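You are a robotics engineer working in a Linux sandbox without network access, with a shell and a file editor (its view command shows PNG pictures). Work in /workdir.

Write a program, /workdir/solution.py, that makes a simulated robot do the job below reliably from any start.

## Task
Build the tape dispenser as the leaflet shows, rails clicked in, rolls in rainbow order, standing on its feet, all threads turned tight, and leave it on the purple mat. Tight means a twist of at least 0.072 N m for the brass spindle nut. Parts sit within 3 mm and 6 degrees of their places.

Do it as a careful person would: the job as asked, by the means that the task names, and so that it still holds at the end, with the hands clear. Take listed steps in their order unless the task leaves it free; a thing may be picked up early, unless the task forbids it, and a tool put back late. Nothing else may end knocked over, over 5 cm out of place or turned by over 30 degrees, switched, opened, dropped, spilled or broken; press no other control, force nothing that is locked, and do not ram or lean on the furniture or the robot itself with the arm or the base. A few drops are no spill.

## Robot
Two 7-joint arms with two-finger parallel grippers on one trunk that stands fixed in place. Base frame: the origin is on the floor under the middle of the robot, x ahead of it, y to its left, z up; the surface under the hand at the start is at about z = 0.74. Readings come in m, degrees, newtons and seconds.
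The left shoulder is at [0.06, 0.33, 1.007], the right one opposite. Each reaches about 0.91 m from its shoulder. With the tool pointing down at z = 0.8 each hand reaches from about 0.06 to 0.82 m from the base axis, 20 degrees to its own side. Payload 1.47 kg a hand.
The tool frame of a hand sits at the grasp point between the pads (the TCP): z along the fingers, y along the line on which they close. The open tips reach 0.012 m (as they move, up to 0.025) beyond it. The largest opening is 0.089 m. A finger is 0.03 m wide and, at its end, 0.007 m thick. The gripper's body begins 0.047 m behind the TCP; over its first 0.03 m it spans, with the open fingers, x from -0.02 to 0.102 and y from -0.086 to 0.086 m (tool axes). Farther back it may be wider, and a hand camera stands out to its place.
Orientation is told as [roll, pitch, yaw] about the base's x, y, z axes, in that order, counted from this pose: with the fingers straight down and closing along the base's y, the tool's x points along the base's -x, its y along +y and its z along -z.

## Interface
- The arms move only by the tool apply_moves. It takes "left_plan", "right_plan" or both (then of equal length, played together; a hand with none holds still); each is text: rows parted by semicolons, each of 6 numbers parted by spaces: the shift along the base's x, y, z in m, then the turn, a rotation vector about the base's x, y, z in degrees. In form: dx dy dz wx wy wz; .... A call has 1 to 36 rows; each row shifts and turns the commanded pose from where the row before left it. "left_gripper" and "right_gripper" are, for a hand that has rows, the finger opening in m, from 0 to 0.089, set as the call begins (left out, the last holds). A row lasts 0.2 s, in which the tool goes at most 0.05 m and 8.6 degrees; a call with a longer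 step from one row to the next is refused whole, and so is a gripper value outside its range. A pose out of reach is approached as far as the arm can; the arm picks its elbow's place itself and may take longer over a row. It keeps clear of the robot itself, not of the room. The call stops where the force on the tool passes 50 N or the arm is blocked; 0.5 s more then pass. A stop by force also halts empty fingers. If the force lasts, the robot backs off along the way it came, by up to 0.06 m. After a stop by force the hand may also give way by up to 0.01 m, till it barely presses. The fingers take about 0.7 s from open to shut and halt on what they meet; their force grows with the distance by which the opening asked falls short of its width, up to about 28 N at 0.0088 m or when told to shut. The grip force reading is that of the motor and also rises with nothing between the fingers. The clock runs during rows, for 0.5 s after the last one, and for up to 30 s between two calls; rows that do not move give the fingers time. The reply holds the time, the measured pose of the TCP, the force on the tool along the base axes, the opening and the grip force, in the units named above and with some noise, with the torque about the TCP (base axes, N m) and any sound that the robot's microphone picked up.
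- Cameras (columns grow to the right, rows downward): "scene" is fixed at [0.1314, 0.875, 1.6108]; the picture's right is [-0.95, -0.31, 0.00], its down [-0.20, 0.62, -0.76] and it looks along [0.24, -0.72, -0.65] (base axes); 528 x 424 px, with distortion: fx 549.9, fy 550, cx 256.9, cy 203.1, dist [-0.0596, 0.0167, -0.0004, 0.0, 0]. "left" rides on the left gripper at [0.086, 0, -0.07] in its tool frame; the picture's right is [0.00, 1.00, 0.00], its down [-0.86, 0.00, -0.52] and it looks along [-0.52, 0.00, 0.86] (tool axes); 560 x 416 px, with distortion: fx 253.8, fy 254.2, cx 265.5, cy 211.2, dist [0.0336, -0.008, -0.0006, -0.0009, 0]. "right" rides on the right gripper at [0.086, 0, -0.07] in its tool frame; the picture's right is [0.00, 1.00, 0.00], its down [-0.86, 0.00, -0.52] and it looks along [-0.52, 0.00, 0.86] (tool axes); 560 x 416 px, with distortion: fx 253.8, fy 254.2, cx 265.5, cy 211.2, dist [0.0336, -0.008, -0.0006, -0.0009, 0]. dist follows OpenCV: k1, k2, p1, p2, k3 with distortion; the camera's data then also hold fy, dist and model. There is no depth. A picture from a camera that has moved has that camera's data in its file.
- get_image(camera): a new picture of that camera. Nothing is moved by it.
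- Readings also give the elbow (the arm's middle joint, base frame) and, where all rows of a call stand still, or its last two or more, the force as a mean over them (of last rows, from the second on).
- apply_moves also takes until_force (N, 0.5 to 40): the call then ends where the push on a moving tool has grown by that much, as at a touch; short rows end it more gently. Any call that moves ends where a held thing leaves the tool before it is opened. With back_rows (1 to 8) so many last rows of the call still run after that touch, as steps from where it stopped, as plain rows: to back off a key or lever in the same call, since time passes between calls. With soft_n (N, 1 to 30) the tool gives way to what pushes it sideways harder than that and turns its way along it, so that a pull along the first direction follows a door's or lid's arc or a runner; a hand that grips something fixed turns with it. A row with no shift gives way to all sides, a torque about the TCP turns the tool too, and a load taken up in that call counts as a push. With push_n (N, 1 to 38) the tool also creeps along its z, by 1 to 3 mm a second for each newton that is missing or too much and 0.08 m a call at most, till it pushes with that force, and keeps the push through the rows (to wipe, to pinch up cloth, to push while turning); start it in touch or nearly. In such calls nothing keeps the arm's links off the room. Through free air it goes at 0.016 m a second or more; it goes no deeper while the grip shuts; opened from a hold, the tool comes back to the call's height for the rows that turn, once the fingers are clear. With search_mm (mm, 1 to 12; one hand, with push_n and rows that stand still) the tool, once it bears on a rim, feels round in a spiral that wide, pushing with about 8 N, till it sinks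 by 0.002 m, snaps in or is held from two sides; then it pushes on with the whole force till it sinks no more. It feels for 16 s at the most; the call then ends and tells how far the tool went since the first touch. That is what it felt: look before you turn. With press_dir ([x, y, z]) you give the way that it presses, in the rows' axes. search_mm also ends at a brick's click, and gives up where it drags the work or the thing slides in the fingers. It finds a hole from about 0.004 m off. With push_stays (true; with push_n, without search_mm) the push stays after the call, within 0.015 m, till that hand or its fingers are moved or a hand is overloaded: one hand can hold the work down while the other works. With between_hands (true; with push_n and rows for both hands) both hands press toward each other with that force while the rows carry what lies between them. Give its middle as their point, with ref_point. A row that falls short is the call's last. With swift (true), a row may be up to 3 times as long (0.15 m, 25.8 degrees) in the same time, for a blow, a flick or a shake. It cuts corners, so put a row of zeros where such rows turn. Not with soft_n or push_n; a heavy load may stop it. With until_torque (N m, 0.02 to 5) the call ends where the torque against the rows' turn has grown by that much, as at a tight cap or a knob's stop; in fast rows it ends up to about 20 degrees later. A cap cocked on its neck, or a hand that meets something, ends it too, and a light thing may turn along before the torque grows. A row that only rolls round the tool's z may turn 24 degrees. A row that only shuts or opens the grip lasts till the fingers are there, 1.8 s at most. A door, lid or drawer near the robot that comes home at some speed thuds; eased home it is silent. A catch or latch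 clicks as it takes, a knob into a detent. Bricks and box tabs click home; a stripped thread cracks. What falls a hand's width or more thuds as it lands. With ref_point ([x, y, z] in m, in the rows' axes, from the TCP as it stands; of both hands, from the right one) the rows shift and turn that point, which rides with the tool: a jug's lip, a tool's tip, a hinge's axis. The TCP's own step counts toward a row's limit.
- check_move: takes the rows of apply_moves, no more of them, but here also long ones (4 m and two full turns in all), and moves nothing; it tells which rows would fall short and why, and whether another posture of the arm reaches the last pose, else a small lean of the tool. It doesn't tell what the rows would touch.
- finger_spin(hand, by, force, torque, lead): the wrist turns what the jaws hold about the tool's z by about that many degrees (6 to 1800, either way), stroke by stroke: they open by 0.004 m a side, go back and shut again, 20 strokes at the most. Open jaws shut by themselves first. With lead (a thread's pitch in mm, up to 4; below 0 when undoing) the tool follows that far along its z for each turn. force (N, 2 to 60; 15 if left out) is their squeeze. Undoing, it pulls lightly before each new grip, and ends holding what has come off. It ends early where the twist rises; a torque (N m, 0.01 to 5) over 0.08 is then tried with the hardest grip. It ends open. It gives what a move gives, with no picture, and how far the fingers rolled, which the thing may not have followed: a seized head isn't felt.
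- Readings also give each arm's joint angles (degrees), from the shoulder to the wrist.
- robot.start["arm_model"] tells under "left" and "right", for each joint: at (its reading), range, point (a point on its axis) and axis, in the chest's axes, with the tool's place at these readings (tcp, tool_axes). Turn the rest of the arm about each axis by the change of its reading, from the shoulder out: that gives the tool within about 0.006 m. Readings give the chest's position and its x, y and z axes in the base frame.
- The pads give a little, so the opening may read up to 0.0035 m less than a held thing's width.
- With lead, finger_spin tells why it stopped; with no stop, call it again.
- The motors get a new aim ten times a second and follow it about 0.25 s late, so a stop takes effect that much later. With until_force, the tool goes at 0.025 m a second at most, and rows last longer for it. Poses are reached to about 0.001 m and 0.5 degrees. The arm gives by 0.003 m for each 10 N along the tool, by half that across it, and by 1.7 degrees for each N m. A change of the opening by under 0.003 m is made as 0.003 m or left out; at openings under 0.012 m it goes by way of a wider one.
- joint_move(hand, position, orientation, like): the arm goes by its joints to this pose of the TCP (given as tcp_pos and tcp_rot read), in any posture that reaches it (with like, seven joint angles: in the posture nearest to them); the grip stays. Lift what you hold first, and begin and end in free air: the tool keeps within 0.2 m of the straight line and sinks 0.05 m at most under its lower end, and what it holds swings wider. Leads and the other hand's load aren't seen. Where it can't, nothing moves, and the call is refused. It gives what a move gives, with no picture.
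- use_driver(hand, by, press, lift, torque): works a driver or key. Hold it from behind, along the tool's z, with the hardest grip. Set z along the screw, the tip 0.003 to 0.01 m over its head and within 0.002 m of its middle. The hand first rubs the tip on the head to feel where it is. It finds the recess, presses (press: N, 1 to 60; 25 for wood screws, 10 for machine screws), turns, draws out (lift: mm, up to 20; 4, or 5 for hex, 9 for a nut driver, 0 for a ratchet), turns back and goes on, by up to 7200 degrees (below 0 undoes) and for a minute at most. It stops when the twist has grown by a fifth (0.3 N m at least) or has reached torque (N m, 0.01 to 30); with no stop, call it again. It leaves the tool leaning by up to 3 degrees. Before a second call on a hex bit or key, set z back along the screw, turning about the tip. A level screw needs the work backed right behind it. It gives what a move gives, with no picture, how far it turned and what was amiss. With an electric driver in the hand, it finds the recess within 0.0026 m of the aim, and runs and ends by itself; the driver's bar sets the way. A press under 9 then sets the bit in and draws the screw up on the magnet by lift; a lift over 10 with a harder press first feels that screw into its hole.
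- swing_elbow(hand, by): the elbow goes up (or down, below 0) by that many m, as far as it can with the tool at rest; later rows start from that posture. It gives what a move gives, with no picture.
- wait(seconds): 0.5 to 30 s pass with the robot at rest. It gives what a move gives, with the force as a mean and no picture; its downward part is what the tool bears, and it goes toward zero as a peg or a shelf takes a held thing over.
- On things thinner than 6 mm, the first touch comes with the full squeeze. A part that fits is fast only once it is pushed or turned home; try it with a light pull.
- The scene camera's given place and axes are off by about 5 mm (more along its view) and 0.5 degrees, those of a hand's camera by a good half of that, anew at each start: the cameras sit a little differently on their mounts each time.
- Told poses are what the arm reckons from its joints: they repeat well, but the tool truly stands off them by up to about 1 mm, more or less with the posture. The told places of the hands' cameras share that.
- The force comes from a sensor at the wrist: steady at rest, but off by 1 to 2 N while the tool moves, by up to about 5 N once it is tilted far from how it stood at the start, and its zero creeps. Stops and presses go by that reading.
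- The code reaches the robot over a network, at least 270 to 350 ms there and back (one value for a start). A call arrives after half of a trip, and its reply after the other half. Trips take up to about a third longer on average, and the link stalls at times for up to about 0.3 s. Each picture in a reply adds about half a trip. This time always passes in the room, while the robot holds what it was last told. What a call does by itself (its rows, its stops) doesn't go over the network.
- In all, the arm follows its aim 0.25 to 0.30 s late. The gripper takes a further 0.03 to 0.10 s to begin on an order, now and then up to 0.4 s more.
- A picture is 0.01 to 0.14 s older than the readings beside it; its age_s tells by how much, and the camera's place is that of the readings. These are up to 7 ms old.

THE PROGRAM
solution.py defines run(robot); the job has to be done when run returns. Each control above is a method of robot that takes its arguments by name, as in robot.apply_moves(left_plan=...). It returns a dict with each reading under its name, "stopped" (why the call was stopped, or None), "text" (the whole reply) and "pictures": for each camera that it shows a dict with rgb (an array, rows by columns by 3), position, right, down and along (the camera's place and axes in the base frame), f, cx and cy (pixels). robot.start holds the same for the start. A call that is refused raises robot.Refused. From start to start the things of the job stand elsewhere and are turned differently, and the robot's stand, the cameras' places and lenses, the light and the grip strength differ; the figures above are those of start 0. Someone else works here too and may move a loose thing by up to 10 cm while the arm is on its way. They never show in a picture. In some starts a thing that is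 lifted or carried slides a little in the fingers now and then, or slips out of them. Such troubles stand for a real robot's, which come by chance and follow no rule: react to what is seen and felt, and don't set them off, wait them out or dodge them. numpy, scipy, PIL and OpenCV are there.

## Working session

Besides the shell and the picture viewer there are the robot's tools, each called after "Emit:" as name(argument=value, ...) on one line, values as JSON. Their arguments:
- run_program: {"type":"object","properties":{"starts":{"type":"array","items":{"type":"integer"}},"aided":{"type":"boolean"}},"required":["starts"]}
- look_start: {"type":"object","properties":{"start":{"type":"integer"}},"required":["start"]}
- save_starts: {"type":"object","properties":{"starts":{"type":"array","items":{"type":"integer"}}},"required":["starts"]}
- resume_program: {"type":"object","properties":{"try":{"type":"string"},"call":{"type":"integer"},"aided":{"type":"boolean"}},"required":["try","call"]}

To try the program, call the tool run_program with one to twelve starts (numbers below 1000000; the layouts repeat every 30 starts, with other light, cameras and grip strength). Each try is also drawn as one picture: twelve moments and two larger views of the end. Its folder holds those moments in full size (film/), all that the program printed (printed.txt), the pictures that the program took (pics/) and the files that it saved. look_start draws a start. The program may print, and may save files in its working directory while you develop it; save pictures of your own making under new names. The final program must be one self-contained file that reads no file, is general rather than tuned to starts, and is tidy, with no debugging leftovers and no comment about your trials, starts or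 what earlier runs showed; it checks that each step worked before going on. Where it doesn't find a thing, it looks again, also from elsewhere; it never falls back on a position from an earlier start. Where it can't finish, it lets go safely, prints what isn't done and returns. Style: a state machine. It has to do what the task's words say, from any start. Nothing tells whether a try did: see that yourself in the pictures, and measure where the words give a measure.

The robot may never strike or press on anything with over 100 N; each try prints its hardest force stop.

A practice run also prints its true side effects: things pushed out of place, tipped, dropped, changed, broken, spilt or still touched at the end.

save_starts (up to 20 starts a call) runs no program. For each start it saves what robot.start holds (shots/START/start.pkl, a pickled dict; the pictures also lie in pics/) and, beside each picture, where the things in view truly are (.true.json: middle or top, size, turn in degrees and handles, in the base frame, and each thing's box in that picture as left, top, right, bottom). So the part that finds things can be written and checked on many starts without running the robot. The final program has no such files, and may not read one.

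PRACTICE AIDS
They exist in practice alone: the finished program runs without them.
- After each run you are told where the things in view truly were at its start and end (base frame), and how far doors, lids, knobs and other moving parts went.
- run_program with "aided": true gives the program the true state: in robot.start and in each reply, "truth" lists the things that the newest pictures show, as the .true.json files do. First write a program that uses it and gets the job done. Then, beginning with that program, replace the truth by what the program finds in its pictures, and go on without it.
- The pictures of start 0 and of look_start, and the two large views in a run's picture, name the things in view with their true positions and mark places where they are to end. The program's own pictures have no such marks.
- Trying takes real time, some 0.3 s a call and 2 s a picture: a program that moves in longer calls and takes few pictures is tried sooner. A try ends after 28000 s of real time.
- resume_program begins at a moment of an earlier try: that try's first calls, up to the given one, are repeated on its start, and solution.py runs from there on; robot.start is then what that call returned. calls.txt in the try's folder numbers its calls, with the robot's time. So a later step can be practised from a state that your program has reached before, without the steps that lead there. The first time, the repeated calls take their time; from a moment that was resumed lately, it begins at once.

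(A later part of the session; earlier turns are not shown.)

```bash
cd /workdir && dev/sum.sh 033
```

```text
## 033_start60
  134 gauge teal roll 0.27 0.99 0.99 0.64 0.37 0.36 164 [-0.6 -0.  -5.4] [-0.   0.5 -0. ]
  184 settle frame True 0.72 raw 0.72 moved [0.3 0.2 0. ]
  214 # Setback: the nut slipped out of the fingers.
  states 45 dithers [0, 0, 0, 0, 0, 0, 0, 0, 0, 3, 0, 2] # Done: the dispenser stands on its feet on the mat.  301 t691 cpu 29
## 033_start61
  164 settle purple roll True 0.75 raw 0.75 moved [-0.4 -1.   0. ]
  states 41 dithers [0, 0, 0, 0, 0, 0, 0, 0, 0, 0, 2] # Done: the dispenser stands on its feet on the mat.  277 t655 cpu 20
## 033_start62
  228 # Setback: the nut has not caught the thread.
  231 gauge nut 0.84 1.00 1.00 1.00 1.00 0.34 83 [-0.  -0.   0.9] [-0.   2.6  0. ]
  231 settle frame True 0.72 raw 0.72 moved [-0.6  0.3  0. ]
  states 43 dithers [0, 0, 0, 0, 0, 0, 0, 0, 0, 1, 1, 2] # Done: the dispenser stands on its feet on the mat.  290 t687 cpu 27
## 033_start63
  160 gauge teal roll 0.58 0.99 0.96 0.62 0.39 0.36 159 [-0.1 -0.  -4.4] [ 0.  -1.8  0. ]
  187 settle purple roll True 0.00 0.86 raw 0.00 moved [ 46.  -84.5   0. ]
  states 41 dithers [0, 0, 0, 0, 0, 0, 0, 0, 0, 1, 2] # Done: the dispenser stands on its feet on the mat.  301 t672 cpu 21
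## 033_start64
  6 settle black roll True 0.72  [0.4081 0.1952 0.752 ]
  54 settle red roll True 0.00 0.91 raw 0.00 moved [40.9 36.5  0. ]
  106 settle green roll True 0.72 raw 0.72 moved [-0.7 -0.5  0. ]
  114 settle frame True 0.71 raw 0.71 moved [0.  0.2 0. ]
  120 settle frame True 0.73 raw 0.73 moved [ 0.2 -0.1  0. ]
  130 settle frame True 0.75 raw 0.75 moved [-0.2 -0.1  0. ]
  147 settle frame True 0.75 raw 0.75 moved [0.2 0.1 0. ]
  158 settle purple roll True 0.69 raw 0.69 moved [-0.1 -0.5  0. ]
  164 settle frame True 0.73 raw 0.73 moved [0.1 0.4 0. ]
  181 settle frame True 0.65 raw 0.65 moved [-0.1 -0.5  0. ]
  states 39 dithers [0, 0, 0, 0, 0, 0, 0, 0, 0, 3, 2] # Done: the dispenser stands on its feet on the mat.  275 t635 cpu 21
## 033_start65
  55 settle frame True 0.72 raw 0.72 moved [1.  0.2 0. ]
  159 settle frame True 0.75 raw 0.75 moved [ 0.2 -0.   0. ]
  states 39 dithers [0, 0, 0, 0, 0, 0, 0, 0, 0, 1, 2] # Done: the dispenser stands on its feet on the mat.  261 t613 cpu 26
```

View /workdir/runs/033_start62/film.png

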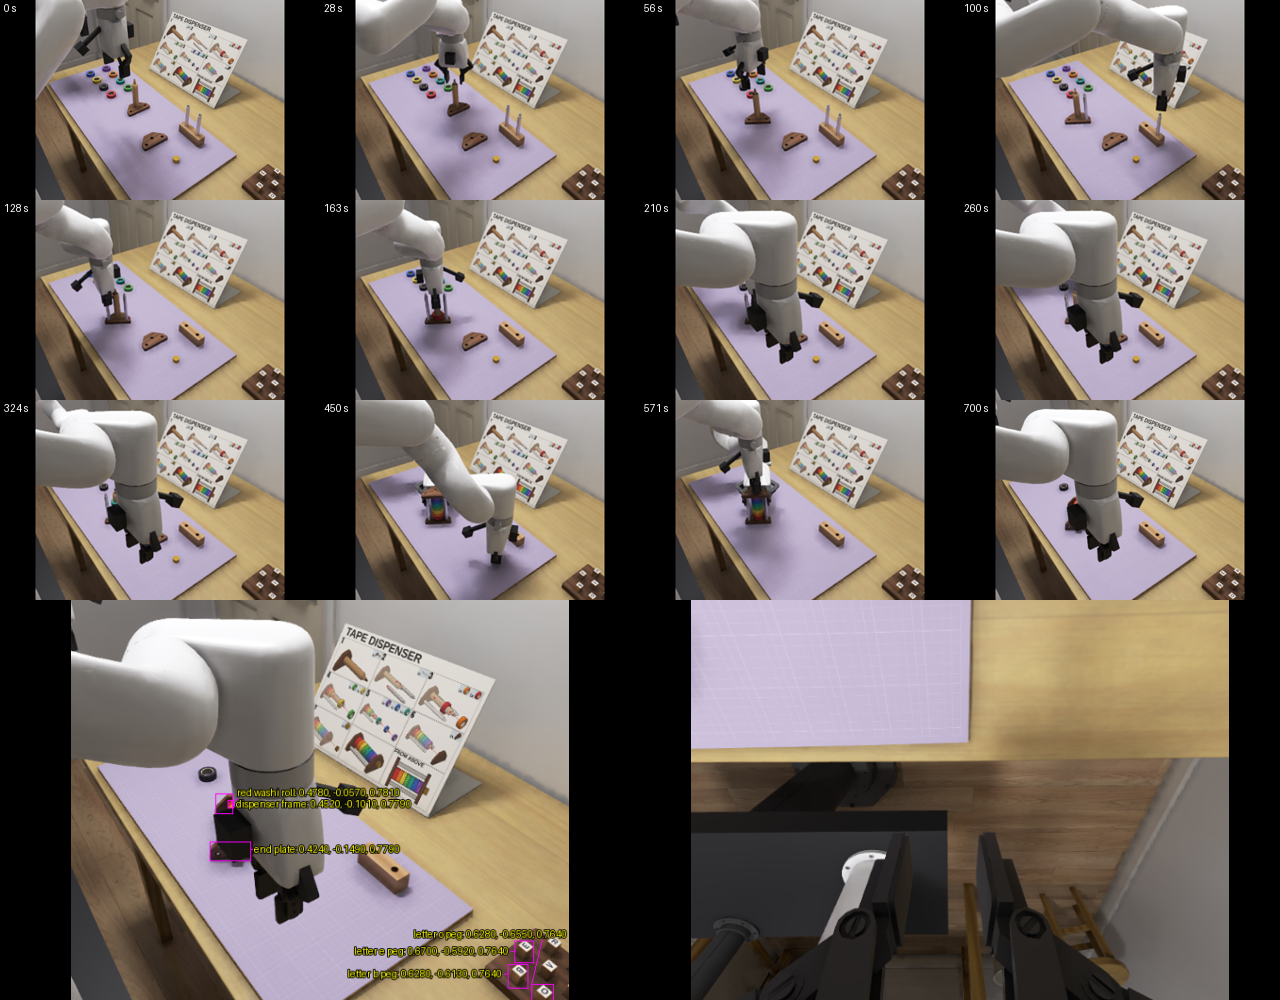

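```bash
cd /workdir && sed -n '1,200p' dev/trace.py | head -90; awk '/^21[0-9] |^22[0-9] |^23[0-9] |^24[0-2] /{p=1} p{print substr($0,1,200)} /^243 /{exit}' runs/033_start62/trace.txt | head -80; ls runs/033_start62/pics | tail -3
```

```text
# ---- dev trace
import pickle as _pk, traceback as _tb, time as _time
np.set_printoptions(precision=4, suppress=True, linewidth=200)
_log=open('trace.txt','w'); _N=[0]; _print=print; _B=[]
def log(*a): _print(*a,file=_log,flush=True)
def print(*a):
    _print(_N[0],*a); log('#',*a)
_call=Link.call
def _c(self,control,**kw):
    _N[0]+=1
    try: r=_call(self,control,**kw)
    except Setback as e:
        log(_N[0],'REFUSED',e); raise
    L=self.readings
    h=kw.get('hand') or ('left' if 'left_plan' in kw else 'right')
    opts={k:v for k,v in kw.items() if not k.endswith('_plan') and k not in('position','orientation','like','hand')}
    n=kw.get(h+'_plan','').count(';')+1
    extra=[l[:400] for l in L['text'].split('\n') if not l.startswith(('left_','right_','chest','time',"left joints","right joints","stopped in row"))]
    log(_N[0],'t%.0f'%L['time'],control[:5],h[0],n,opts,L[h+'_tcp_pos'],L[h+'_tcp_rot'],'F',L[h+'_wrist_force'],'T',L[h+'_torque'],'w',L[h+'_width'],L[h+'_grip_force'],'q',np.round(L[h+'_joint angles']).astype(int).tolist(),(r or '')[:400],extra or '')
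    return r
Link.call=_c
_P=lambda p: None if p is None else (p.p,p.R)
def _state(b):
    t=b.table
    return dict(parts={p.name:_P(p.pose) for p in t.parts},seen={p.name:_P(p.last_seen) for p in t.parts},fitted=[p.name for p in t.frame.fitted],racked=[p.name for p in t.racked],mat=t.mat,approved=_P(b.approved),stray=[p.name for p in t.parts if p.stray],
        arms={a.hand:dict(mount=_P(a.mount),tuned=a.tuned,load=a.load and a.load.name,grip=_P(a.grip),span=a.span,bracing=a.bracing,target=_P(a.target)) for a in b.hands.arms})
_TN={'first rail':'tape rail','second rail':'tape rail','nut':'brass spindle nut','frame':'dispenser frame','end plate':'end plate'}
_T=[None]; _FP=cloud(FRAME[:1]+FRAME[-1:])
def _cmp(part,pose):
    T=_T[0]
    if not T or pose is None: return ''
    name=_TN.get(part.name,part.name.replace(' roll',' washi roll'))
    pts=part.points if part.name!='frame' else _FP
    c=pose(pts.min(0)/2+pts.max(0)/2)
    ts=[t for t in T if t['name']==name and 'centre' in t]
    if not ts: return '(unseen)'
    t=min(ts,key=lambda t:norm(t['centre']-c))
    return 'err %s tilt %s/%.1f'%(np.round((t['centre']-c)*1000,1),t['tilt'],pose.tilt)+(' yaw %s/%.1f'%(t['yaw']+90,pose.yaw) if not isinstance(part,Round) else '')
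_look=Arm.look
def _l(self):
    _N[0]+=1
    r=self.link.robot.get_image(camera=self.hand); pic=r['pictures'][self.hand]
    v=self.view(pic); T=r.get('truth'); _T[0]=T['things'] if isinstance(T,dict) else T
    _pk.dump(dict(pic={k:x for k,x in pic.items() if k!='rgb'},hand=self.hand,tool=_P(v.tool),width=v.opening,truth=_T[0],readings={k:x for k,x in self.link.readings.items() if k not in('pictures','truth')},state=_state(_B[0])),open('v%03d.pkl'%_N[0],'wb'))
    log(_N[0],'LOOK',self.hand,self.load and self.load.name,_cmp(self.load,self.held) if self.load else '')
    return v
Arm.look=_l
_init=Builder.__init__
def _i(self,robot):
    _B.append(self); _init(self,robot)
    _pk.dump({k:x for k,x in robot.start.items() if k!='pictures'},open('start.pkl','wb'))
Builder.__init__=_i
def _wrap_state(name):
    f=getattr(Builder,name)
    def g(self):
        log('==',name.upper(),'after call',_N[0],'t%.0f'%self.link.readings['time'],'cpu %.0f'%_time.process_time())
        _pk.dump(dict(state=_state(self),next=name),open('s%03d.pkl'%_N[0],'wb'))
        return f(self)
    setattr(Builder,name,g)
for _s in State:
    if hasattr(Builder,_s.name.lower()): _wrap_state(_s.name.lower())
_fit=fit; _M=[]
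def fit(*a,**k):
    _M.append(_fit(*a,**k)); return _M[-1]
_follow=Table.follow; _R=[]
_settle=Table.settle
def _se(self,part,rated):
    b=part.pose; ok=_settle(self,part,rated)
    if ok or part.last_seen or b: log('   settle',part.name,ok,' '.join('%.2f'%m for m,_ in rated[:1]+sorted(rated[1:],key=lambda e:-e[0])[:2]),'raw %.2f'%_R[0] if b and _R else '',('moved %s'%np.round((part.pose.p-b.p)*1000,1) if b else part.pose.p) if ok else '',_cmp(part,part.pose) if ok else '')
    _R.clear(); return ok
Table.settle=_se
def _wr(c):
    f=c.rate
    def g(self,*a):
        r=f(self,*a); _R.append(r[0]); return r
    c.rate=g
for _k in (Part,Rail,Frame): _wr(_k)
_lose=Part.lose
def _lo(self,near=None):
    if _tb.extract_stack(limit=2)[0].name not in('take','seize','unload'): log('   LOSE',self.name)
    _lose(self,near)
Part.lose=_lo
_gauge=Hands.gauge
def _g(self,arm,view):
    b=arm.grip; part=arm.load; _M.clear(); e0=_cmp(part,arm.held)
    try: _gauge(self,arm,view)
    finally:
        g=arm.grip
210 t427 apply l 1 {} [0.4656, -0.0762, 0.8561] [0.2, -67.0, -121.9] F [0.8, 0.4, -0.2] T [-0.09, 0.01, -0.16] w 0.0889 0.0 q [31, 39, -9, 99, 73, 83, 42]  
211 t429 apply l 7 {'until_force': 8} [0.4488, -0.1035, 0.8424] [0.1, -67.0, -122.0] F [0.7, 0.8, -0.1] T [-0.1, 0.0, -0.11] w 0.0889 0.0 q [33, 40, -8, 99, 75, 79, 41]  
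212 t436 apply l 4 {'left_gripper': 0.0} [0.4489, -0.1035, 0.8427] [0.2, -67.1, -122.0] F [0.9, 1.1, -0.3] T [-0.14, 0.03, -0.11] w 0.0767 27.9 q [33, 40, -8, 99, 75, 79, 41]  
== FETCH after call 212 t436 cpu 15
213 t441 apply r 20 {'right_gripper': 0.036} [0.5071, -0.3874, 0.9355] [-0.1, 0.1, -45.4] F [-0.7, -0.2, -0.3] T [0.04, -0.1, 0.01] w 0.0359 0.1 q [30, -2, -37, 124, -1, 58, -141]  
214 LOOK right None 
   settle nut True 0.96 raw 0.96 moved [-1.2 -1.7  0. ] 
215 t444 apply r 6 {} [0.5051, -0.3887, 0.8192] [-0.1, 0.1, -45.5] F [-0.2, -0.3, -0.1] T [0.05, -0.04, 0.01] w 0.0359 0.1 q [31, 12, -38, 132, 12, 39, -151]  
216 LOOK right None 
   settle nut True 0.95 raw 0.95 moved [-0.6 -0.5  0. ] 
217 t446 apply r 1 {} [0.505, -0.3897, 0.8194] [-0.1, 0.1, -45.5] F [-0.7, -0.3, -0.2] T [0.04, -0.11, 0.02] w 0.0359 0.1 q [31, 12, -38, 132, 12, 39, -151]  
218 t448 apply r 7 {'until_force': 8} [0.505, -0.3892, 0.7839] [-0.1, 0.1, -45.4] F [-1.3, -0.2, -0.3] T [0.03, -0.21, 0.02] w 0.0359 0.0 q [28, 18, -35, 132, 18, 34, -155]  
219 t450 apply r 4 {'right_gripper': 0.0} [0.5049, -0.3892, 0.7842] [-0.1, 0.1, -45.5] F [-1.2, -0.1, -0.1] T [0.01, -0.17, 0.02] w 0.0216 27.8 q [28, 18, -35, 132, 18, 34, -155]  
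220 t452 apply r 2 {} [0.505, -0.3893, 0.7946] [-0.1, 0.0, -45.5] F [-0.6, -0.3, -0.6] T [0.04, -0.1, 0.02] w 0.0216 27.9 q [29, 16, -36, 132, 16, 36, -154]  
== FIT after call 220 t452 cpu 16
221 t456 apply r 16 {} [0.4649, -0.1063, 0.9408] [0.0, -0.2, -16.1] F [-0.4, -0.7, 0.2] T [0.11, -0.07, 0.02] w 0.0216 28.0 q [48, 0, -19, 121, 0, 58, -135]  
222 LOOK right nut 
   gauge nut 1.00 1.00 1.00 1.00 1.00 0.32 87 [-0.4 -0.  -0.4] [ 0.  -0.1 -0. ] 
   settle frame True 0.80 raw 0.80 moved [ 3.2 -1.1  0. ] 
223 t458 apply r 2 {} [0.4534, -0.1026, 0.9331] [0.0, -0.2, -15.6] F [-0.5, 0.0, -0.5] T [0.0, -0.08, 0.02] w 0.0216 27.9 q [48, -1, -18, 124, 0, 57, -134]  
224 t460 apply r 2 {} [0.4534, -0.1027, 0.9278] [0.0, -0.2, -15.6] F [-0.8, 0.0, -0.2] T [0.0, -0.12, 0.02] w 0.0216 27.9 q [48, 0, -18, 124, 0, 56, -134]  
225 t461 apply r 2 {} [0.4524, -0.1021, 0.9279] [0.0, -0.2, -15.6] F [-0.7, -0.3, -0.3] T [0.04, -0.11, 0.02] w 0.0216 28.6 q [48, -1, -18, 124, 0, 56, -134]  
226 t464 apply r 10 {'until_force': 3} [0.4521, -0.1023, 0.9221] [0.0, -0.1, -15.6] F [-0.6, -0.1, -3.4] T [0.13, -0.05, 0.03] w 0.0213 28.0 q [48, 0, -18, 125, 0, 55, -134] stopped in row 8 (right ha
227 t471 apply r 34 {} [0.4518, -0.1013, 0.924] [0.0, -0.3, 74.7] F [-1.0, 1.9, 1.8] T [0.04, -0.06, 0.02] w 0.0213 27.9 q [41, 0, -11, 125, 0, 55, 135]  
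228 t474 apply r 6 {'until_force': 4} [0.4517, -0.102, 0.9295] [0.0, -0.2, 74.9] F [-0.6, -0.4, -0.5] T [0.07, -0.1, 0.02] w 0.0213 27.7 q [41, -1, -11, 124, 0, 56, 135]  
# Setback: the nut has not caught the thread.
== RECOVER after call 228 t474 cpu 17
== FIT after call 228 t474 cpu 17
229 t484 apply r 36 {} [0.4688, -0.1054, 0.9413] [0.0, 0.3, -15.3] F [-0.4, -0.7, -0.5] T [0.11, -0.07, 0.02] w 0.0213 27.9 q [36, 1, -7, 120, 0, 59, -136]  
230 t485 apply r 2 {} [0.4685, -0.1055, 0.9411] [0.0, 0.3, -15.3] F [-0.5, -0.4, -0.4] T [0.06, -0.08, 0.02] w 0.0213 27.5 q [36, 1, -7, 120, 0, 59, -136]  
231 LOOK right nut 
   gauge nut 0.84 1.00 1.00 1.00 1.00 0.34 83 [-0.  -0.   0.9] [-0.   2.6  0. ] 
   settle frame True 0.72 raw 0.72 moved [-0.6  0.3  0. ] 
232 t488 apply r 2 {} [0.452, -0.1009, 0.9333] [-0.1, -2.1, -15.2] F [-0.4, -0.3, -0.6] T [0.05, -0.07, 0.02] w 0.0213 28.3 q [37, -2, -6, 125, -2, 55, -133]  
233 t489 apply r 2 {} [0.4524, -0.1006, 0.9289] [-0.1, -2.1, -15.2] F [-0.4, -0.9, -0.2] T [0.14, -0.07, 0.02] w 0.0213 27.9 q [37, -1, -6, 126, -2, 54, -133]  
234 t490 apply r 2 {} [0.452, -0.1017, 0.9288] [-0.1, -2.1, -15.2] F [-0.6, -0.4, -0.7] T [0.06, -0.1, 0.02] w 0.0213 27.6 q [37, -2, -6, 126, -2, 54, -133]  
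235 t493 apply r 10 {'until_force': 3} [0.4519, -0.101, 0.9219] [-0.1, -2.1, -15.2] F [-0.9, -0.7, 0.1] T [0.03, -0.11, 0.01] w 0.0213 27.7 q [37, -1, -6, 126, -2, 53, -132] stopped in row 10 (right h
236 t501 apply r 34 {} [0.4522, -0.1016, 0.9214] [0.4, -2.2, 75.4] F [-2.7, 1.5, -1.8] T [0.04, 0.0, 0.02] w 0.0208 27.5 q [33, -1, -4, 126, 2, 54, 133]  
237 t503 apply r 6 {'until_force': 4} [0.4527, -0.1021, 0.9226] [0.5, -2.2, 75.4] F [-2.4, 0.5, -1.8] T [0.1, 0.01, 0.01] w 0.0208 27.8 q [33, -1, -4, 126, 2, 54, 133] stopped in row 6 (right hand): t
238 t505 apply r 4 {'right_gripper': 0.0316} [0.4533, -0.1026, 0.9226] [0.0, -2.0, 75.5] F [-0.6, -0.5, -0.3] T [0.08, -0.1, 0.01] w 0.0312 0.0 q [33, -1, -4, 126, 2, 54, 133]  
== TIGHTEN after call 238 t505 cpu 19
239 t507 apply r 4 {'right_gripper': 0.032} [0.4528, -0.1017, 0.9136] [0.2, 0.2, 75.2] F [-0.2, -0.6, -0.1] T [0.09, -0.04, 0.01] w 0.0312 0.1 q [33, 1, -3, 125, 0, 54, 135]  
240 t510 apply r 12 {} [0.4526, -0.1012, 0.9125] [0.1, 0.1, -14.6] F [-0.3, 0.0, 0.2] T [0.01, -0.04, 0.01] w 0.0312 0.1 q [29, 1, 1, 125, 0, 54, -135]  
241 t512 apply r 4 {'right_gripper': 0.0} [0.4524, -0.1016, 0.9127] [0.0, 0.1, -14.9] F [-0.4, -1.4, 0.2] T [0.05, -0.05, 0.01] w 0.0221 27.9 q [29, 1, 1, 126, 0, 54, -135]  
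242 t520 apply r 36 {'until_torque': 0.06} [0.4517, -0.1014, 0.9128] [0.4, 0.4, 165.2] F [-1.0, -1.1, 0.0] T [-0.02, -0.01, 0.0] w 0.0221 28.1 q [28, 1, 3, 126, -1, 54, 46]  
243 t525 apply r 18 {'until_torque': 0.06} [0.4521, -0.1014, 0.9126] [0.0, 0.3, 75.1] F [-0.6, -0.7, 0.1] T [0.05, -0.02, 0.02] w 0.0221 27.6 q [27, 1, 3, 125, 0, 54, 135]  
272_right.png
337_left.json
337_left.png
```

```bash
cd /workdir && cat > dev/ends.py <<'E'
import sys,glob,cv2,numpy as np
ims=[]
for d in sorted(glob.glob('/workdir/runs/%s*'%sys.argv[1])):
    f=sorted(glob.glob(d+'/pics/*.png'))[-1]
    im=cv2.resize(cv2.imread(f),(420,312)); cv2.putText(im,d.split('start')[-1],(5,25),0,0.8,(0,0,255),2); ims.append(im)
while len(ims)%3: ims.append(ims[0]*0)
cv2.imwrite('/tmp/a.png',np.vstack([np.hstack(ims[i:i+3]) for i in range(0,len(ims),3)]))
E
python dev/ends.py 033
```

```text
(no output)
```

View /tmp/a.png

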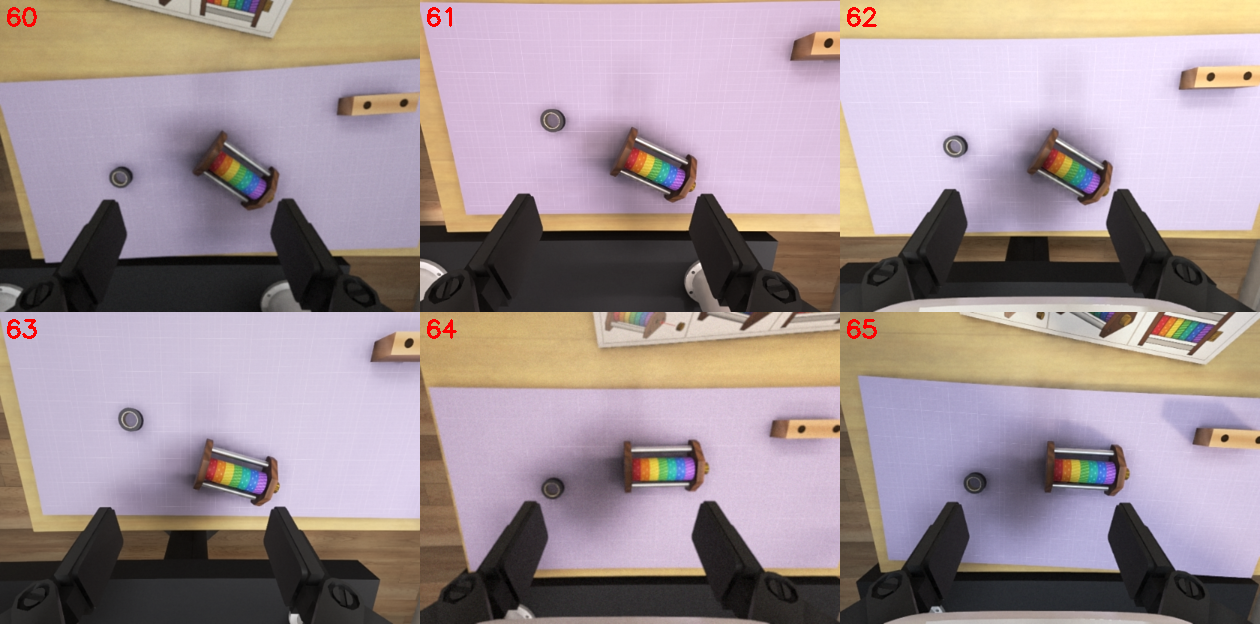

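Emit:
run_program(starts=[66,67,68,69,70,71,72,73])

```text
start 66: the program ran to its end; ended at 625 s after 267 calls; force stops 0; side effects: none; picture: runs/034_start66/film.png
truly, at the start (base frame, m): purple mat top [0.438, -0.104, 0.752], turned -92.0 degrees; dispenser frame middle [0.483, -0.109, 0.822], turned -92.0 degrees; red washi roll middle [0.448, 0.031, 0.759], turned 88.0 degrees; orange washi roll middle [0.539, 0.167, 0.759], turned 88.0 degrees; yellow washi roll middle [0.454, 0.171, 0.759], turned 88.0 degrees; green washi roll middle [0.533, 0.027, 0.759], turned 88.0 degrees; teal washi roll middle [0.536, 0.097, 0.759], turned 88.0 degrees; blue washi roll middle [0.457, 0.24, 0.759], turned 88.0 degrees; purple washi roll middle [0.542, 0.237, 0.759], turned 88.0 degrees; end plate middle [0.426, -0.287, 0.758], turned -92.0 degrees; tape rail middle [0.544, -0.33, 0.819], turned 88.0 degrees; tape rail middle [0.542, -0.386, 0.819], turned 88.0 degrees; brass spindle nut middle [0.431, -0.404, 0.759], turned 88.0 degrees; purple project board middle [0.438, -0.104, 0.764], turned -92.0 degrees; black washi roll middle [0.451, 0.101, 0.759], turned 88.0 degrees
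truly, at the end (base frame, m): purple mat top [0.438, -0.104, 0.752], turned -92.0 degrees; dispenser frame middle [0.485, -0.108, 0.779], turned 13.0 degrees; red washi roll middle [0.487, -0.057, 0.781], turned -3.0 degrees; orange washi roll middle [0.487, -0.072, 0.781], turned -3.0 degrees; yellow washi roll middle [0.486, -0.087, 0.781], turned -3.0 degrees; green washi roll middle [0.485, -0.102, 0.781], turned -3.0 degrees; teal washi roll middle [0.485, -0.117, 0.781], turned -3.0 degrees; blue washi roll middle [0.485, -0.132, 0.781], turned -3.0 degrees; purple washi roll middle [0.484, -0.147, 0.781], turned -3.0 degrees; end plate middle [0.483, -0.163, 0.779], turned 99.0 degrees; tape rail middle [0.519, -0.106, 0.768], turned 178.0 degrees; tape rail middle [0.453, -0.103, 0.767], turned 178.0 degrees; brass spindle nut middle [0.483, -0.176, 0.782], turned 178.0 degrees; letter e peg middle [0.62, -0.642, 0.764], turned 0.0 degrees; purple project board middle [0.438, -0.104, 0.764], turned -92.0 degrees
32 The first rail is on.
50 The second rail is on.
66 The red roll is on.
89 The orange roll is on.
106 The yellow roll is on.
126 The green roll is on.
143 The teal roll is on.
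159 The blue roll is on.
175 The purple roll is on.
192 The end plate is on.
256 The nut is on.
267 Done: the dispenser stands on its feet on the mat.

start 67: the program ran to its end; ended at 748 s after 337 calls; force stops 0; side effects: none; picture: runs/034_start67/film.png
truly, at the start (base frame, m): purple mat top [0.478, -0.099, 0.752], turned -91.0 degrees; dispenser frame middle [0.523, -0.103, 0.822], turned -91.0 degrees; red washi roll middle [0.485, 0.035, 0.759], turned 89.0 degrees; orange washi roll middle [0.573, 0.174, 0.759], turned 89.0 degrees; yellow washi roll middle [0.488, 0.175, 0.759], turned 89.0 degrees; green washi roll middle [0.57, 0.034, 0.759], turned 89.0 degrees; teal washi roll middle [0.572, 0.104, 0.759], turned 89.0 degrees; blue washi roll middle [0.49, 0.245, 0.759], turned 89.0 degrees; purple washi roll middle [0.575, 0.244, 0.759], turned 89.0 degrees; end plate middle [0.469, -0.282, 0.758], turned -91.0 degrees; tape rail middle [0.588, -0.324, 0.819], turned 89.0 degrees; tape rail middle [0.587, -0.38, 0.819], turned 89.0 degrees; brass spindle nut middle [0.477, -0.399, 0.759], turned 89.0 degrees; black washi roll middle [0.487, 0.105, 0.759], turned 89.0 degrees; dispenser leaflet middle [0.811, -0.196, 0.873], turned -83.0 degrees; purple project board middle [0.478, -0.099, 0.764], turned -91.0 degrees
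truly, at the end (base frame, m): purple mat top [0.478, -0.099, 0.752], turned -91.0 degrees; dispenser frame middle [0.429, -0.105, 0.779], turned 20.0 degrees; red washi roll middle [0.452, -0.059, 0.781], turned 155.0 degrees; orange washi roll middle [0.445, -0.072, 0.781], turned -35.0 degrees; yellow washi roll middle [0.439, -0.086, 0.781], turned -34.0 degrees; green washi roll middle [0.432, -0.099, 0.781], turned -28.0 degrees; teal washi roll middle [0.425, -0.113, 0.781], turned -27.0 degrees; blue washi roll middle [0.419, -0.126, 0.78], turned 154.0 degrees; purple washi roll middle [0.412, -0.14, 0.781], turned -27.0 degrees; end plate middle [0.405, -0.154, 0.779], turned 72.0 degrees; tape rail middle [0.461, -0.116, 0.767], turned 154.0 degrees; tape rail middle [0.401, -0.087, 0.767], turned 154.0 degrees; brass spindle nut middle [0.399, -0.166, 0.782], turned 154.0 degrees
46 The first rail is on.
62 The second rail is on.
84 The red roll is on.
105 The orange roll is on.
122 The yellow roll is on.
138 The green roll is on.
147 Setback: the teal roll slipped out of the fingers.
166 The teal roll is on.
175 Setback: the blue roll slipped out of the fingers.
194 The blue roll is on.
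210 The purple roll is on.
233 The end plate is on.
250 Setback: the nut slipped out of the fingers.
327 The nut is on.
337 Done: the dispenser stands on its feet on the mat.

start 68: the program ran to its end; ended at 682 s after 290 calls; force stops 0; side effects: none; picture: runs/034_start68/film.png
truly, at the start (base frame, m): purple mat top [0.559, 0.0, 0.752], turned -88.0 degrees; dispenser frame middle [0.604, -0.002, 0.822], turned -88.0 degrees; red washi roll middle [0.56, 0.135, 0.759], turned 92.0 degrees; orange washi roll middle [0.641, 0.277, 0.759], turned 92.0 degrees; yellow washi roll middle [0.556, 0.275, 0.759], turned 92.0 degrees; green washi roll middle [0.645, 0.137, 0.759], turned 92.0 degrees; teal washi roll middle [0.643, 0.207, 0.759], turned 92.0 degrees; blue washi roll middle [0.554, 0.345, 0.759], turned 92.0 degrees; purple washi roll middle [0.639, 0.347, 0.759], turned 92.0 degrees; end plate middle [0.559, -0.183, 0.758], turned -88.0 degrees; tape rail middle [0.68, -0.219, 0.819], turned 92.0 degrees; tape rail middle [0.682, -0.275, 0.819], turned 92.0 degrees; brass spindle nut middle [0.572, -0.3, 0.759], turned 92.0 degrees; purple project board middle [0.559, 0.0, 0.764], turned -88.0 degrees; black washi roll middle [0.558, 0.205, 0.759], turned 92.0 degrees
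truly, at the end (base frame, m): purple mat top [0.559, 0.0, 0.752], turned -88.0 degrees; dispenser frame middle [0.529, -0.011, 0.779], turned 9.0 degrees; red washi roll middle [0.542, 0.038, 0.781], turned 168.0 degrees; orange washi roll middle [0.539, 0.024, 0.781], turned -17.0 degrees; yellow washi roll middle [0.535, 0.009, 0.781], turned -18.0 degrees; green washi roll middle [0.53, -0.005, 0.781], turned 166.0 degrees; teal washi roll middle [0.526, -0.02, 0.781], turned -17.0 degrees; blue washi roll middle [0.522, -0.034, 0.781], turned -17.0 degrees; purple washi roll middle [0.518, -0.048, 0.781], turned -16.0 degrees; end plate middle [0.514, -0.064, 0.779], turned 84.0 degrees; tape rail middle [0.561, -0.017, 0.767], turned 165.0 degrees; tape rail middle [0.498, 0.001, 0.767], turned 164.0 degrees; brass spindle nut middle [0.51, -0.076, 0.782], turned 164.0 degrees; black washi roll middle [0.558, 0.205, 0.759], turned 92.0 degrees; letter b peg middle [0.678, -0.563, 0.764], turned -180.0 degrees
43 The first rail is on.
60 The second rail is on.
83 The red roll is on.
99 The orange roll is on.
103 Setback: the yellow roll is not where it was.
122 The yellow roll is on.
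140 The green roll is on.
158 The teal roll is on.
174 The blue roll is on.
191 The purple roll is on.
208 The end plate is on.
280 The nut is on.
290 Done: the dispenser stands on its feet on the mat.

start 69: the program ran to its end; ended at 714 s after 306 calls; force stops 0; side effects: none; picture: runs/034_start69/film.png
truly, at the start (base frame, m): purple mat top [0.439, -0.033, 0.752], turned -91.0 degrees; dispenser frame middle [0.484, -0.037, 0.822], turned -91.0 degrees; red washi roll middle [0.447, 0.102, 0.759], turned 89.0 degrees; orange washi roll middle [0.534, 0.241, 0.759], turned 89.0 degrees; yellow washi roll middle [0.449, 0.242, 0.759], turned 89.0 degrees; green washi roll middle [0.532, 0.101, 0.759], turned 89.0 degrees; teal washi roll middle [0.533, 0.171, 0.759], turned 89.0 degrees; blue washi roll middle [0.45, 0.312, 0.759], turned 89.0 degrees; purple washi roll middle [0.535, 0.311, 0.759], turned 89.0 degrees; end plate middle [0.432, -0.216, 0.758], turned -91.0 degrees; tape rail middle [0.551, -0.257, 0.819], turned 89.0 degrees; tape rail middle [0.55, -0.313, 0.819], turned 89.0 degrees; brass spindle nut middle [0.44, -0.333, 0.759], turned 89.0 degrees; purple project board middle [0.439, -0.033, 0.764], turned -91.0 degrees; black washi roll middle [0.448, 0.172, 0.759], turned 89.0 degrees; dispenser leaflet middle [0.826, -0.077, 0.873], turned -85.0 degrees
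truly, at the end (base frame, m): purple mat top [0.439, -0.033, 0.752], turned -91.0 degrees; dispenser frame middle [0.486, -0.035, 0.779], turned 71.0 degrees; red washi roll middle [0.487, 0.016, 0.781], turned -1.0 degrees; orange washi roll middle [0.487, 0.001, 0.781], turned -1.0 degrees; yellow washi roll middle [0.487, -0.014, 0.781], turned -1.0 degrees; green washi roll middle [0.487, -0.029, 0.781], turned -3.0 degrees; teal washi roll middle [0.486, -0.044, 0.781], turned -2.0 degrees; blue washi roll middle [0.486, -0.059, 0.781], turned -1.0 degrees; purple washi roll middle [0.486, -0.074, 0.78], turned -1.0 degrees; end plate middle [0.486, -0.09, 0.779], turned 98.0 degrees; tape rail middle [0.52, -0.032, 0.767], turned -180.0 degrees; tape rail middle [0.454, -0.032, 0.767], turned 0.0 degrees; brass spindle nut middle [0.486, -0.103, 0.781], turned -180.0 degrees; black washi roll middle [0.448, 0.172, 0.759], turned 89.0 degrees
30 The first rail is on.
37 Setback: the second rail slipped out of the fingers.
76 The second rail is on.
94 The red roll is on.
116 The orange roll is on.
132 The yellow roll is on.
149 The green roll is on.
165 The teal roll is on.
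181 The blue roll is on.
198 The purple roll is on.
222 The end plate is on.
296 The nut is on.
306 Done: the dispenser stands on its feet on the mat.

start 70: the program ran to its end; ended at 674 s after 302 calls; force stops 0; side effects: none; picture: runs/034_start70/film.png
truly, at the start (base frame, m): purple mat top [0.4, -0.24, 0.752], turned -92.0 degrees; dispenser frame middle [0.445, -0.245, 0.822], turned -92.0 degrees; red washi roll middle [0.409, -0.106, 0.759], turned 88.0 degrees; orange washi roll middle [0.498, 0.032, 0.759], turned 88.0 degrees; yellow washi roll middle [0.413, 0.034, 0.759], turned 88.0 degrees; green washi roll middle [0.494, -0.108, 0.759], turned 88.0 degrees; teal washi roll middle [0.496, -0.038, 0.759], turned 88.0 degrees; blue washi roll middle [0.415, 0.104, 0.759], turned 88.0 degrees; purple washi roll middle [0.5, 0.102, 0.759], turned 88.0 degrees; end plate middle [0.39, -0.423, 0.758], turned -92.0 degrees; tape rail middle [0.509, -0.466, 0.819], turned 88.0 degrees; tape rail middle [0.507, -0.522, 0.819], turned 88.0 degrees; brass spindle nut middle [0.397, -0.54, 0.759], turned 88.0 degrees; purple project board middle [0.4, -0.24, 0.764], turned -92.0 degrees; black washi roll middle [0.411, -0.036, 0.759], turned 88.0 degrees; dispenser leaflet middle [0.744, -0.063, 0.873], turned -92.0 degrees
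truly, at the end (base frame, m): purple mat top [0.4, -0.24, 0.752], turned -92.0 degrees; dispenser frame middle [0.316, -0.221, 0.779], turned 33.0 degrees; red washi roll middle [0.341, -0.177, 0.781], turned 152.0 degrees; orange washi roll middle [0.334, -0.19, 0.781], turned 151.0 degrees; yellow washi roll middle [0.327, -0.203, 0.781], turned -35.0 degrees; green washi roll middle [0.319, -0.216, 0.781], turned 151.0 degrees; teal washi roll middle [0.312, -0.229, 0.781], turned 151.0 degrees; blue washi roll middle [0.304, -0.242, 0.78], turned -41.0 degrees; purple washi roll middle [0.297, -0.255, 0.78], turned 155.0 degrees; end plate middle [0.289, -0.269, 0.779], turned 68.0 degrees; tape rail middle [0.347, -0.235, 0.767], turned 151.0 degrees; tape rail middle [0.289, -0.202, 0.767], turned 151.0 degrees; brass spindle nut middle [0.283, -0.281, 0.781], turned 150.0 degrees; purple project board middle [0.4, -0.24, 0.764], turned -92.0 degrees; letter b peg middle [0.528, -0.763, 0.764], turned -180.0 degrees; letter e peg middle [0.57, -0.742, 0.764], turned 0.0 degrees
39 The first rail is on.
54 The second rail is on.
58 Setback: the red roll is not where it was.
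77 The red roll is on.
93 The orange roll is on.
110 The yellow roll is on.
128 The green roll is on.
146 The teal roll is on.
163 The blue roll is on.
179 The purple roll is on.
213 Setback: the end plate does not go on.
221 The end plate is on.
290 The nut is on.
302 Done: the dispenser stands on its feet on the mat.

start 71: the program ran to its end; ended at 709 s after 293 calls; force stops 0; side effects: none; picture: runs/034_start71/film.png
truly, at the start (base frame, m): purple mat top [0.57, -0.153, 0.752], turned -90.0 degrees; dispenser frame middle [0.615, -0.156, 0.822], turned -90.0 degrees; red washi roll middle [0.574, -0.018, 0.759], turned 90.0 degrees; orange washi roll middle [0.658, 0.122, 0.759], turned 90.0 degrees; yellow washi roll middle [0.573, 0.122, 0.759], turned 90.0 degrees; green washi roll middle [0.659, -0.018, 0.759], turned 90.0 degrees; teal washi roll middle [0.659, 0.052, 0.759], turned 90.0 degrees; blue washi roll middle [0.573, 0.192, 0.759], turned 90.0 degrees; purple washi roll middle [0.658, 0.192, 0.759], turned 90.0 degrees; end plate middle [0.566, -0.336, 0.758], turned -90.0 degrees; tape rail middle [0.686, -0.375, 0.819], turned 90.0 degrees; tape rail middle [0.686, -0.431, 0.819], turned 90.0 degrees; brass spindle nut middle [0.576, -0.453, 0.759], turned 90.0 degrees; black washi roll middle [0.574, 0.052, 0.759], turned 90.0 degrees; purple project board middle [0.57, -0.153, 0.764], turned -90.0 degrees
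truly, at the end (base frame, m): purple mat top [0.57, -0.153, 0.752], turned -90.0 degrees; dispenser frame middle [0.479, -0.136, 0.779], turned 124.0 degrees; red washi roll middle [0.489, -0.086, 0.781], turned 173.0 degrees; orange washi roll middle [0.486, -0.101, 0.781], turned -14.0 degrees; yellow washi roll middle [0.483, -0.115, 0.781], turned -13.0 degrees; green washi roll middle [0.48, -0.13, 0.781], turned -16.0 degrees; teal washi roll middle [0.477, -0.145, 0.781], turned -14.0 degrees; blue washi roll middle [0.474, -0.159, 0.781], turned -14.0 degrees; purple washi roll middle [0.471, -0.174, 0.781], turned -14.0 degrees; end plate middle [0.467, -0.19, 0.779], turned 77.0 degrees; tape rail middle [0.512, -0.139, 0.767], turned 169.0 degrees; tape rail middle [0.447, -0.126, 0.767], turned 168.0 degrees; brass spindle nut middle [0.465, -0.202, 0.782], turned 168.0 degrees
42 The first rail is on.
60 The second rail is on.
77 The red roll is on.
99 The orange roll is on.
115 The yellow roll is on.
132 The green roll is on.
149 The teal roll is on.
167 The blue roll is on.
185 The purple roll is on.
209 The end plate is on.
282 The nut is on.
293 Done: the dispenser stands on its feet on the mat.

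start 72: the program ran to its end; ended at 747 s after 335 calls; force stops 0; side effects: none; picture: runs/034_start72/film.png
truly, at the start (base frame, m): purple mat top [0.566, -0.092, 0.752], turned -91.0 degrees; dispenser frame middle [0.611, -0.096, 0.822], turned -91.0 degrees; red washi roll middle [0.573, 0.043, 0.759], turned 89.0 degrees; orange washi roll middle [0.661, 0.181, 0.759], turned 89.0 degrees; yellow washi roll middle [0.576, 0.183, 0.759], turned 89.0 degrees; green washi roll middle [0.658, 0.041, 0.759], turned 89.0 degrees; teal washi roll middle [0.66, 0.111, 0.759], turned 89.0 degrees; blue washi roll middle [0.578, 0.253, 0.759], turned 89.0 degrees; purple washi roll middle [0.663, 0.251, 0.759], turned 89.0 degrees; end plate middle [0.557, -0.275, 0.758], turned -91.0 degrees; tape rail middle [0.676, -0.316, 0.819], turned 89.0 degrees; tape rail middle [0.675, -0.372, 0.819], turned 89.0 degrees; brass spindle nut middle [0.564, -0.392, 0.759], turned 89.0 degrees; black washi roll middle [0.575, 0.113, 0.759], turned 89.0 degrees; purple project board middle [0.566, -0.092, 0.764], turned -91.0 degrees
truly, at the end (base frame, m): purple mat top [0.566, -0.092, 0.752], turned -91.0 degrees; dispenser frame middle [0.477, -0.073, 0.779], turned 117.0 degrees; red washi roll middle [0.495, -0.025, 0.781], turned -32.0 degrees; orange washi roll middle [0.49, -0.039, 0.781], turned -22.0 degrees; yellow washi roll middle [0.484, -0.053, 0.781], turned 179.0 degrees; green washi roll middle [0.479, -0.067, 0.781], turned 165.0 degrees; teal washi roll middle [0.474, -0.081, 0.781], turned 167.0 degrees; blue washi roll middle [0.469, -0.096, 0.781], turned -21.0 degrees; purple washi roll middle [0.464, -0.11,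 0.781], turned -21.0 degrees; end plate middle [0.458, -0.125, 0.779], turned 69.0 degrees; tape rail middle [0.509, -0.081, 0.767], turned 160.0 degrees; tape rail middle [0.447, -0.058, 0.767], turned 160.0 degrees; brass spindle nut middle [0.454, -0.137, 0.782], turned 160.0 degrees; letter b peg middle [0.678, -0.613, 0.764], turned -180.0 degrees
60 The first rail is on.
79 The second rail is on.
101 The red roll is on.
118 The orange roll is on.
135 The yellow roll is on.
151 The green roll is on.
167 The teal roll is on.
184 The blue roll is on.
200 The purple roll is on.
210 Setback: the end plate slipped out of the fingers.
231 The end plate is on.
248 Setback: the nut slipped out of the fingers.
325 The nut is on.
335 Done: the dispenser stands on its feet on the mat.

start 73: the program ran to its end; ended at 667 s after 292 calls; force stops 0; side effects: none; picture: runs/034_start73/film.png
truly, at the start (base frame, m): purple mat top [0.54, -0.149, 0.752], turned -92.0 degrees; dispenser frame middle [0.585, -0.153, 0.822], turned -92.0 degrees; red washi roll middle [0.55, -0.014, 0.759], turned 88.0 degrees; orange washi roll middle [0.64, 0.123, 0.759], turned 88.0 degrees; yellow washi roll middle [0.555, 0.126, 0.759], turned 88.0 degrees; green washi roll middle [0.635, -0.017, 0.759], turned 88.0 degrees; teal washi roll middle [0.637, 0.053, 0.759], turned 88.0 degrees; blue washi roll middle [0.558, 0.196, 0.759], turned 88.0 degrees; purple washi roll middle [0.642, 0.193, 0.759], turned 88.0 degrees; end plate middle [0.528, -0.332, 0.758], turned -92.0 degrees; tape rail middle [0.647, -0.375, 0.819], turned 88.0 degrees; tape rail middle [0.645, -0.431, 0.819], turned 88.0 degrees; brass spindle nut middle [0.534, -0.449,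 0.759], turned 88.0 degrees; black washi roll middle [0.552, 0.056, 0.759], turned 88.0 degrees; purple project board middle [0.54, -0.149, 0.764], turned -92.0 degrees
truly, at the end (base frame, m): purple mat top [0.54, -0.149, 0.752], turned -92.0 degrees; dispenser frame middle [0.448, -0.124, 0.779], turned 125.0 degrees; red washi roll middle [0.459, -0.074, 0.781], turned -85.0 degrees; orange washi roll middle [0.456, -0.089, 0.781], turned -13.0 degrees; yellow washi roll middle [0.453, -0.104, 0.781], turned -13.0 degrees; green washi roll middle [0.45, -0.118, 0.781], turned -21.0 degrees; teal washi roll middle [0.447, -0.133, 0.781], turned -13.0 degrees; blue washi roll middle [0.444, -0.148, 0.781], turned -13.0 degrees; purple washi roll middle [0.44, -0.162, 0.78], turned -12.0 degrees; end plate middle [0.437, -0.178, 0.779], turned 77.0 degrees; tape rail middle [0.481, -0.127, 0.767], turned 169.0 degrees; tape rail middle [0.417, -0.114, 0.767], turned 169.0 degrees; brass spindle nut middle [0.435, -0.191, 0.782], turned 169.0 degrees
44 The first rail is on.
58 The second rail is on.
76 The red roll is on.
98 The orange roll is on.
115 The yellow roll is on.
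131 The green roll is on.
147 The teal roll is on.
165 The blue roll is on.
169 Setback: the purple roll is not where it was.
188 The purple roll is on.
213 The end plate is on.
281 The nut is on.
292 Done: the dispenser stands on its feet on the mat.
```

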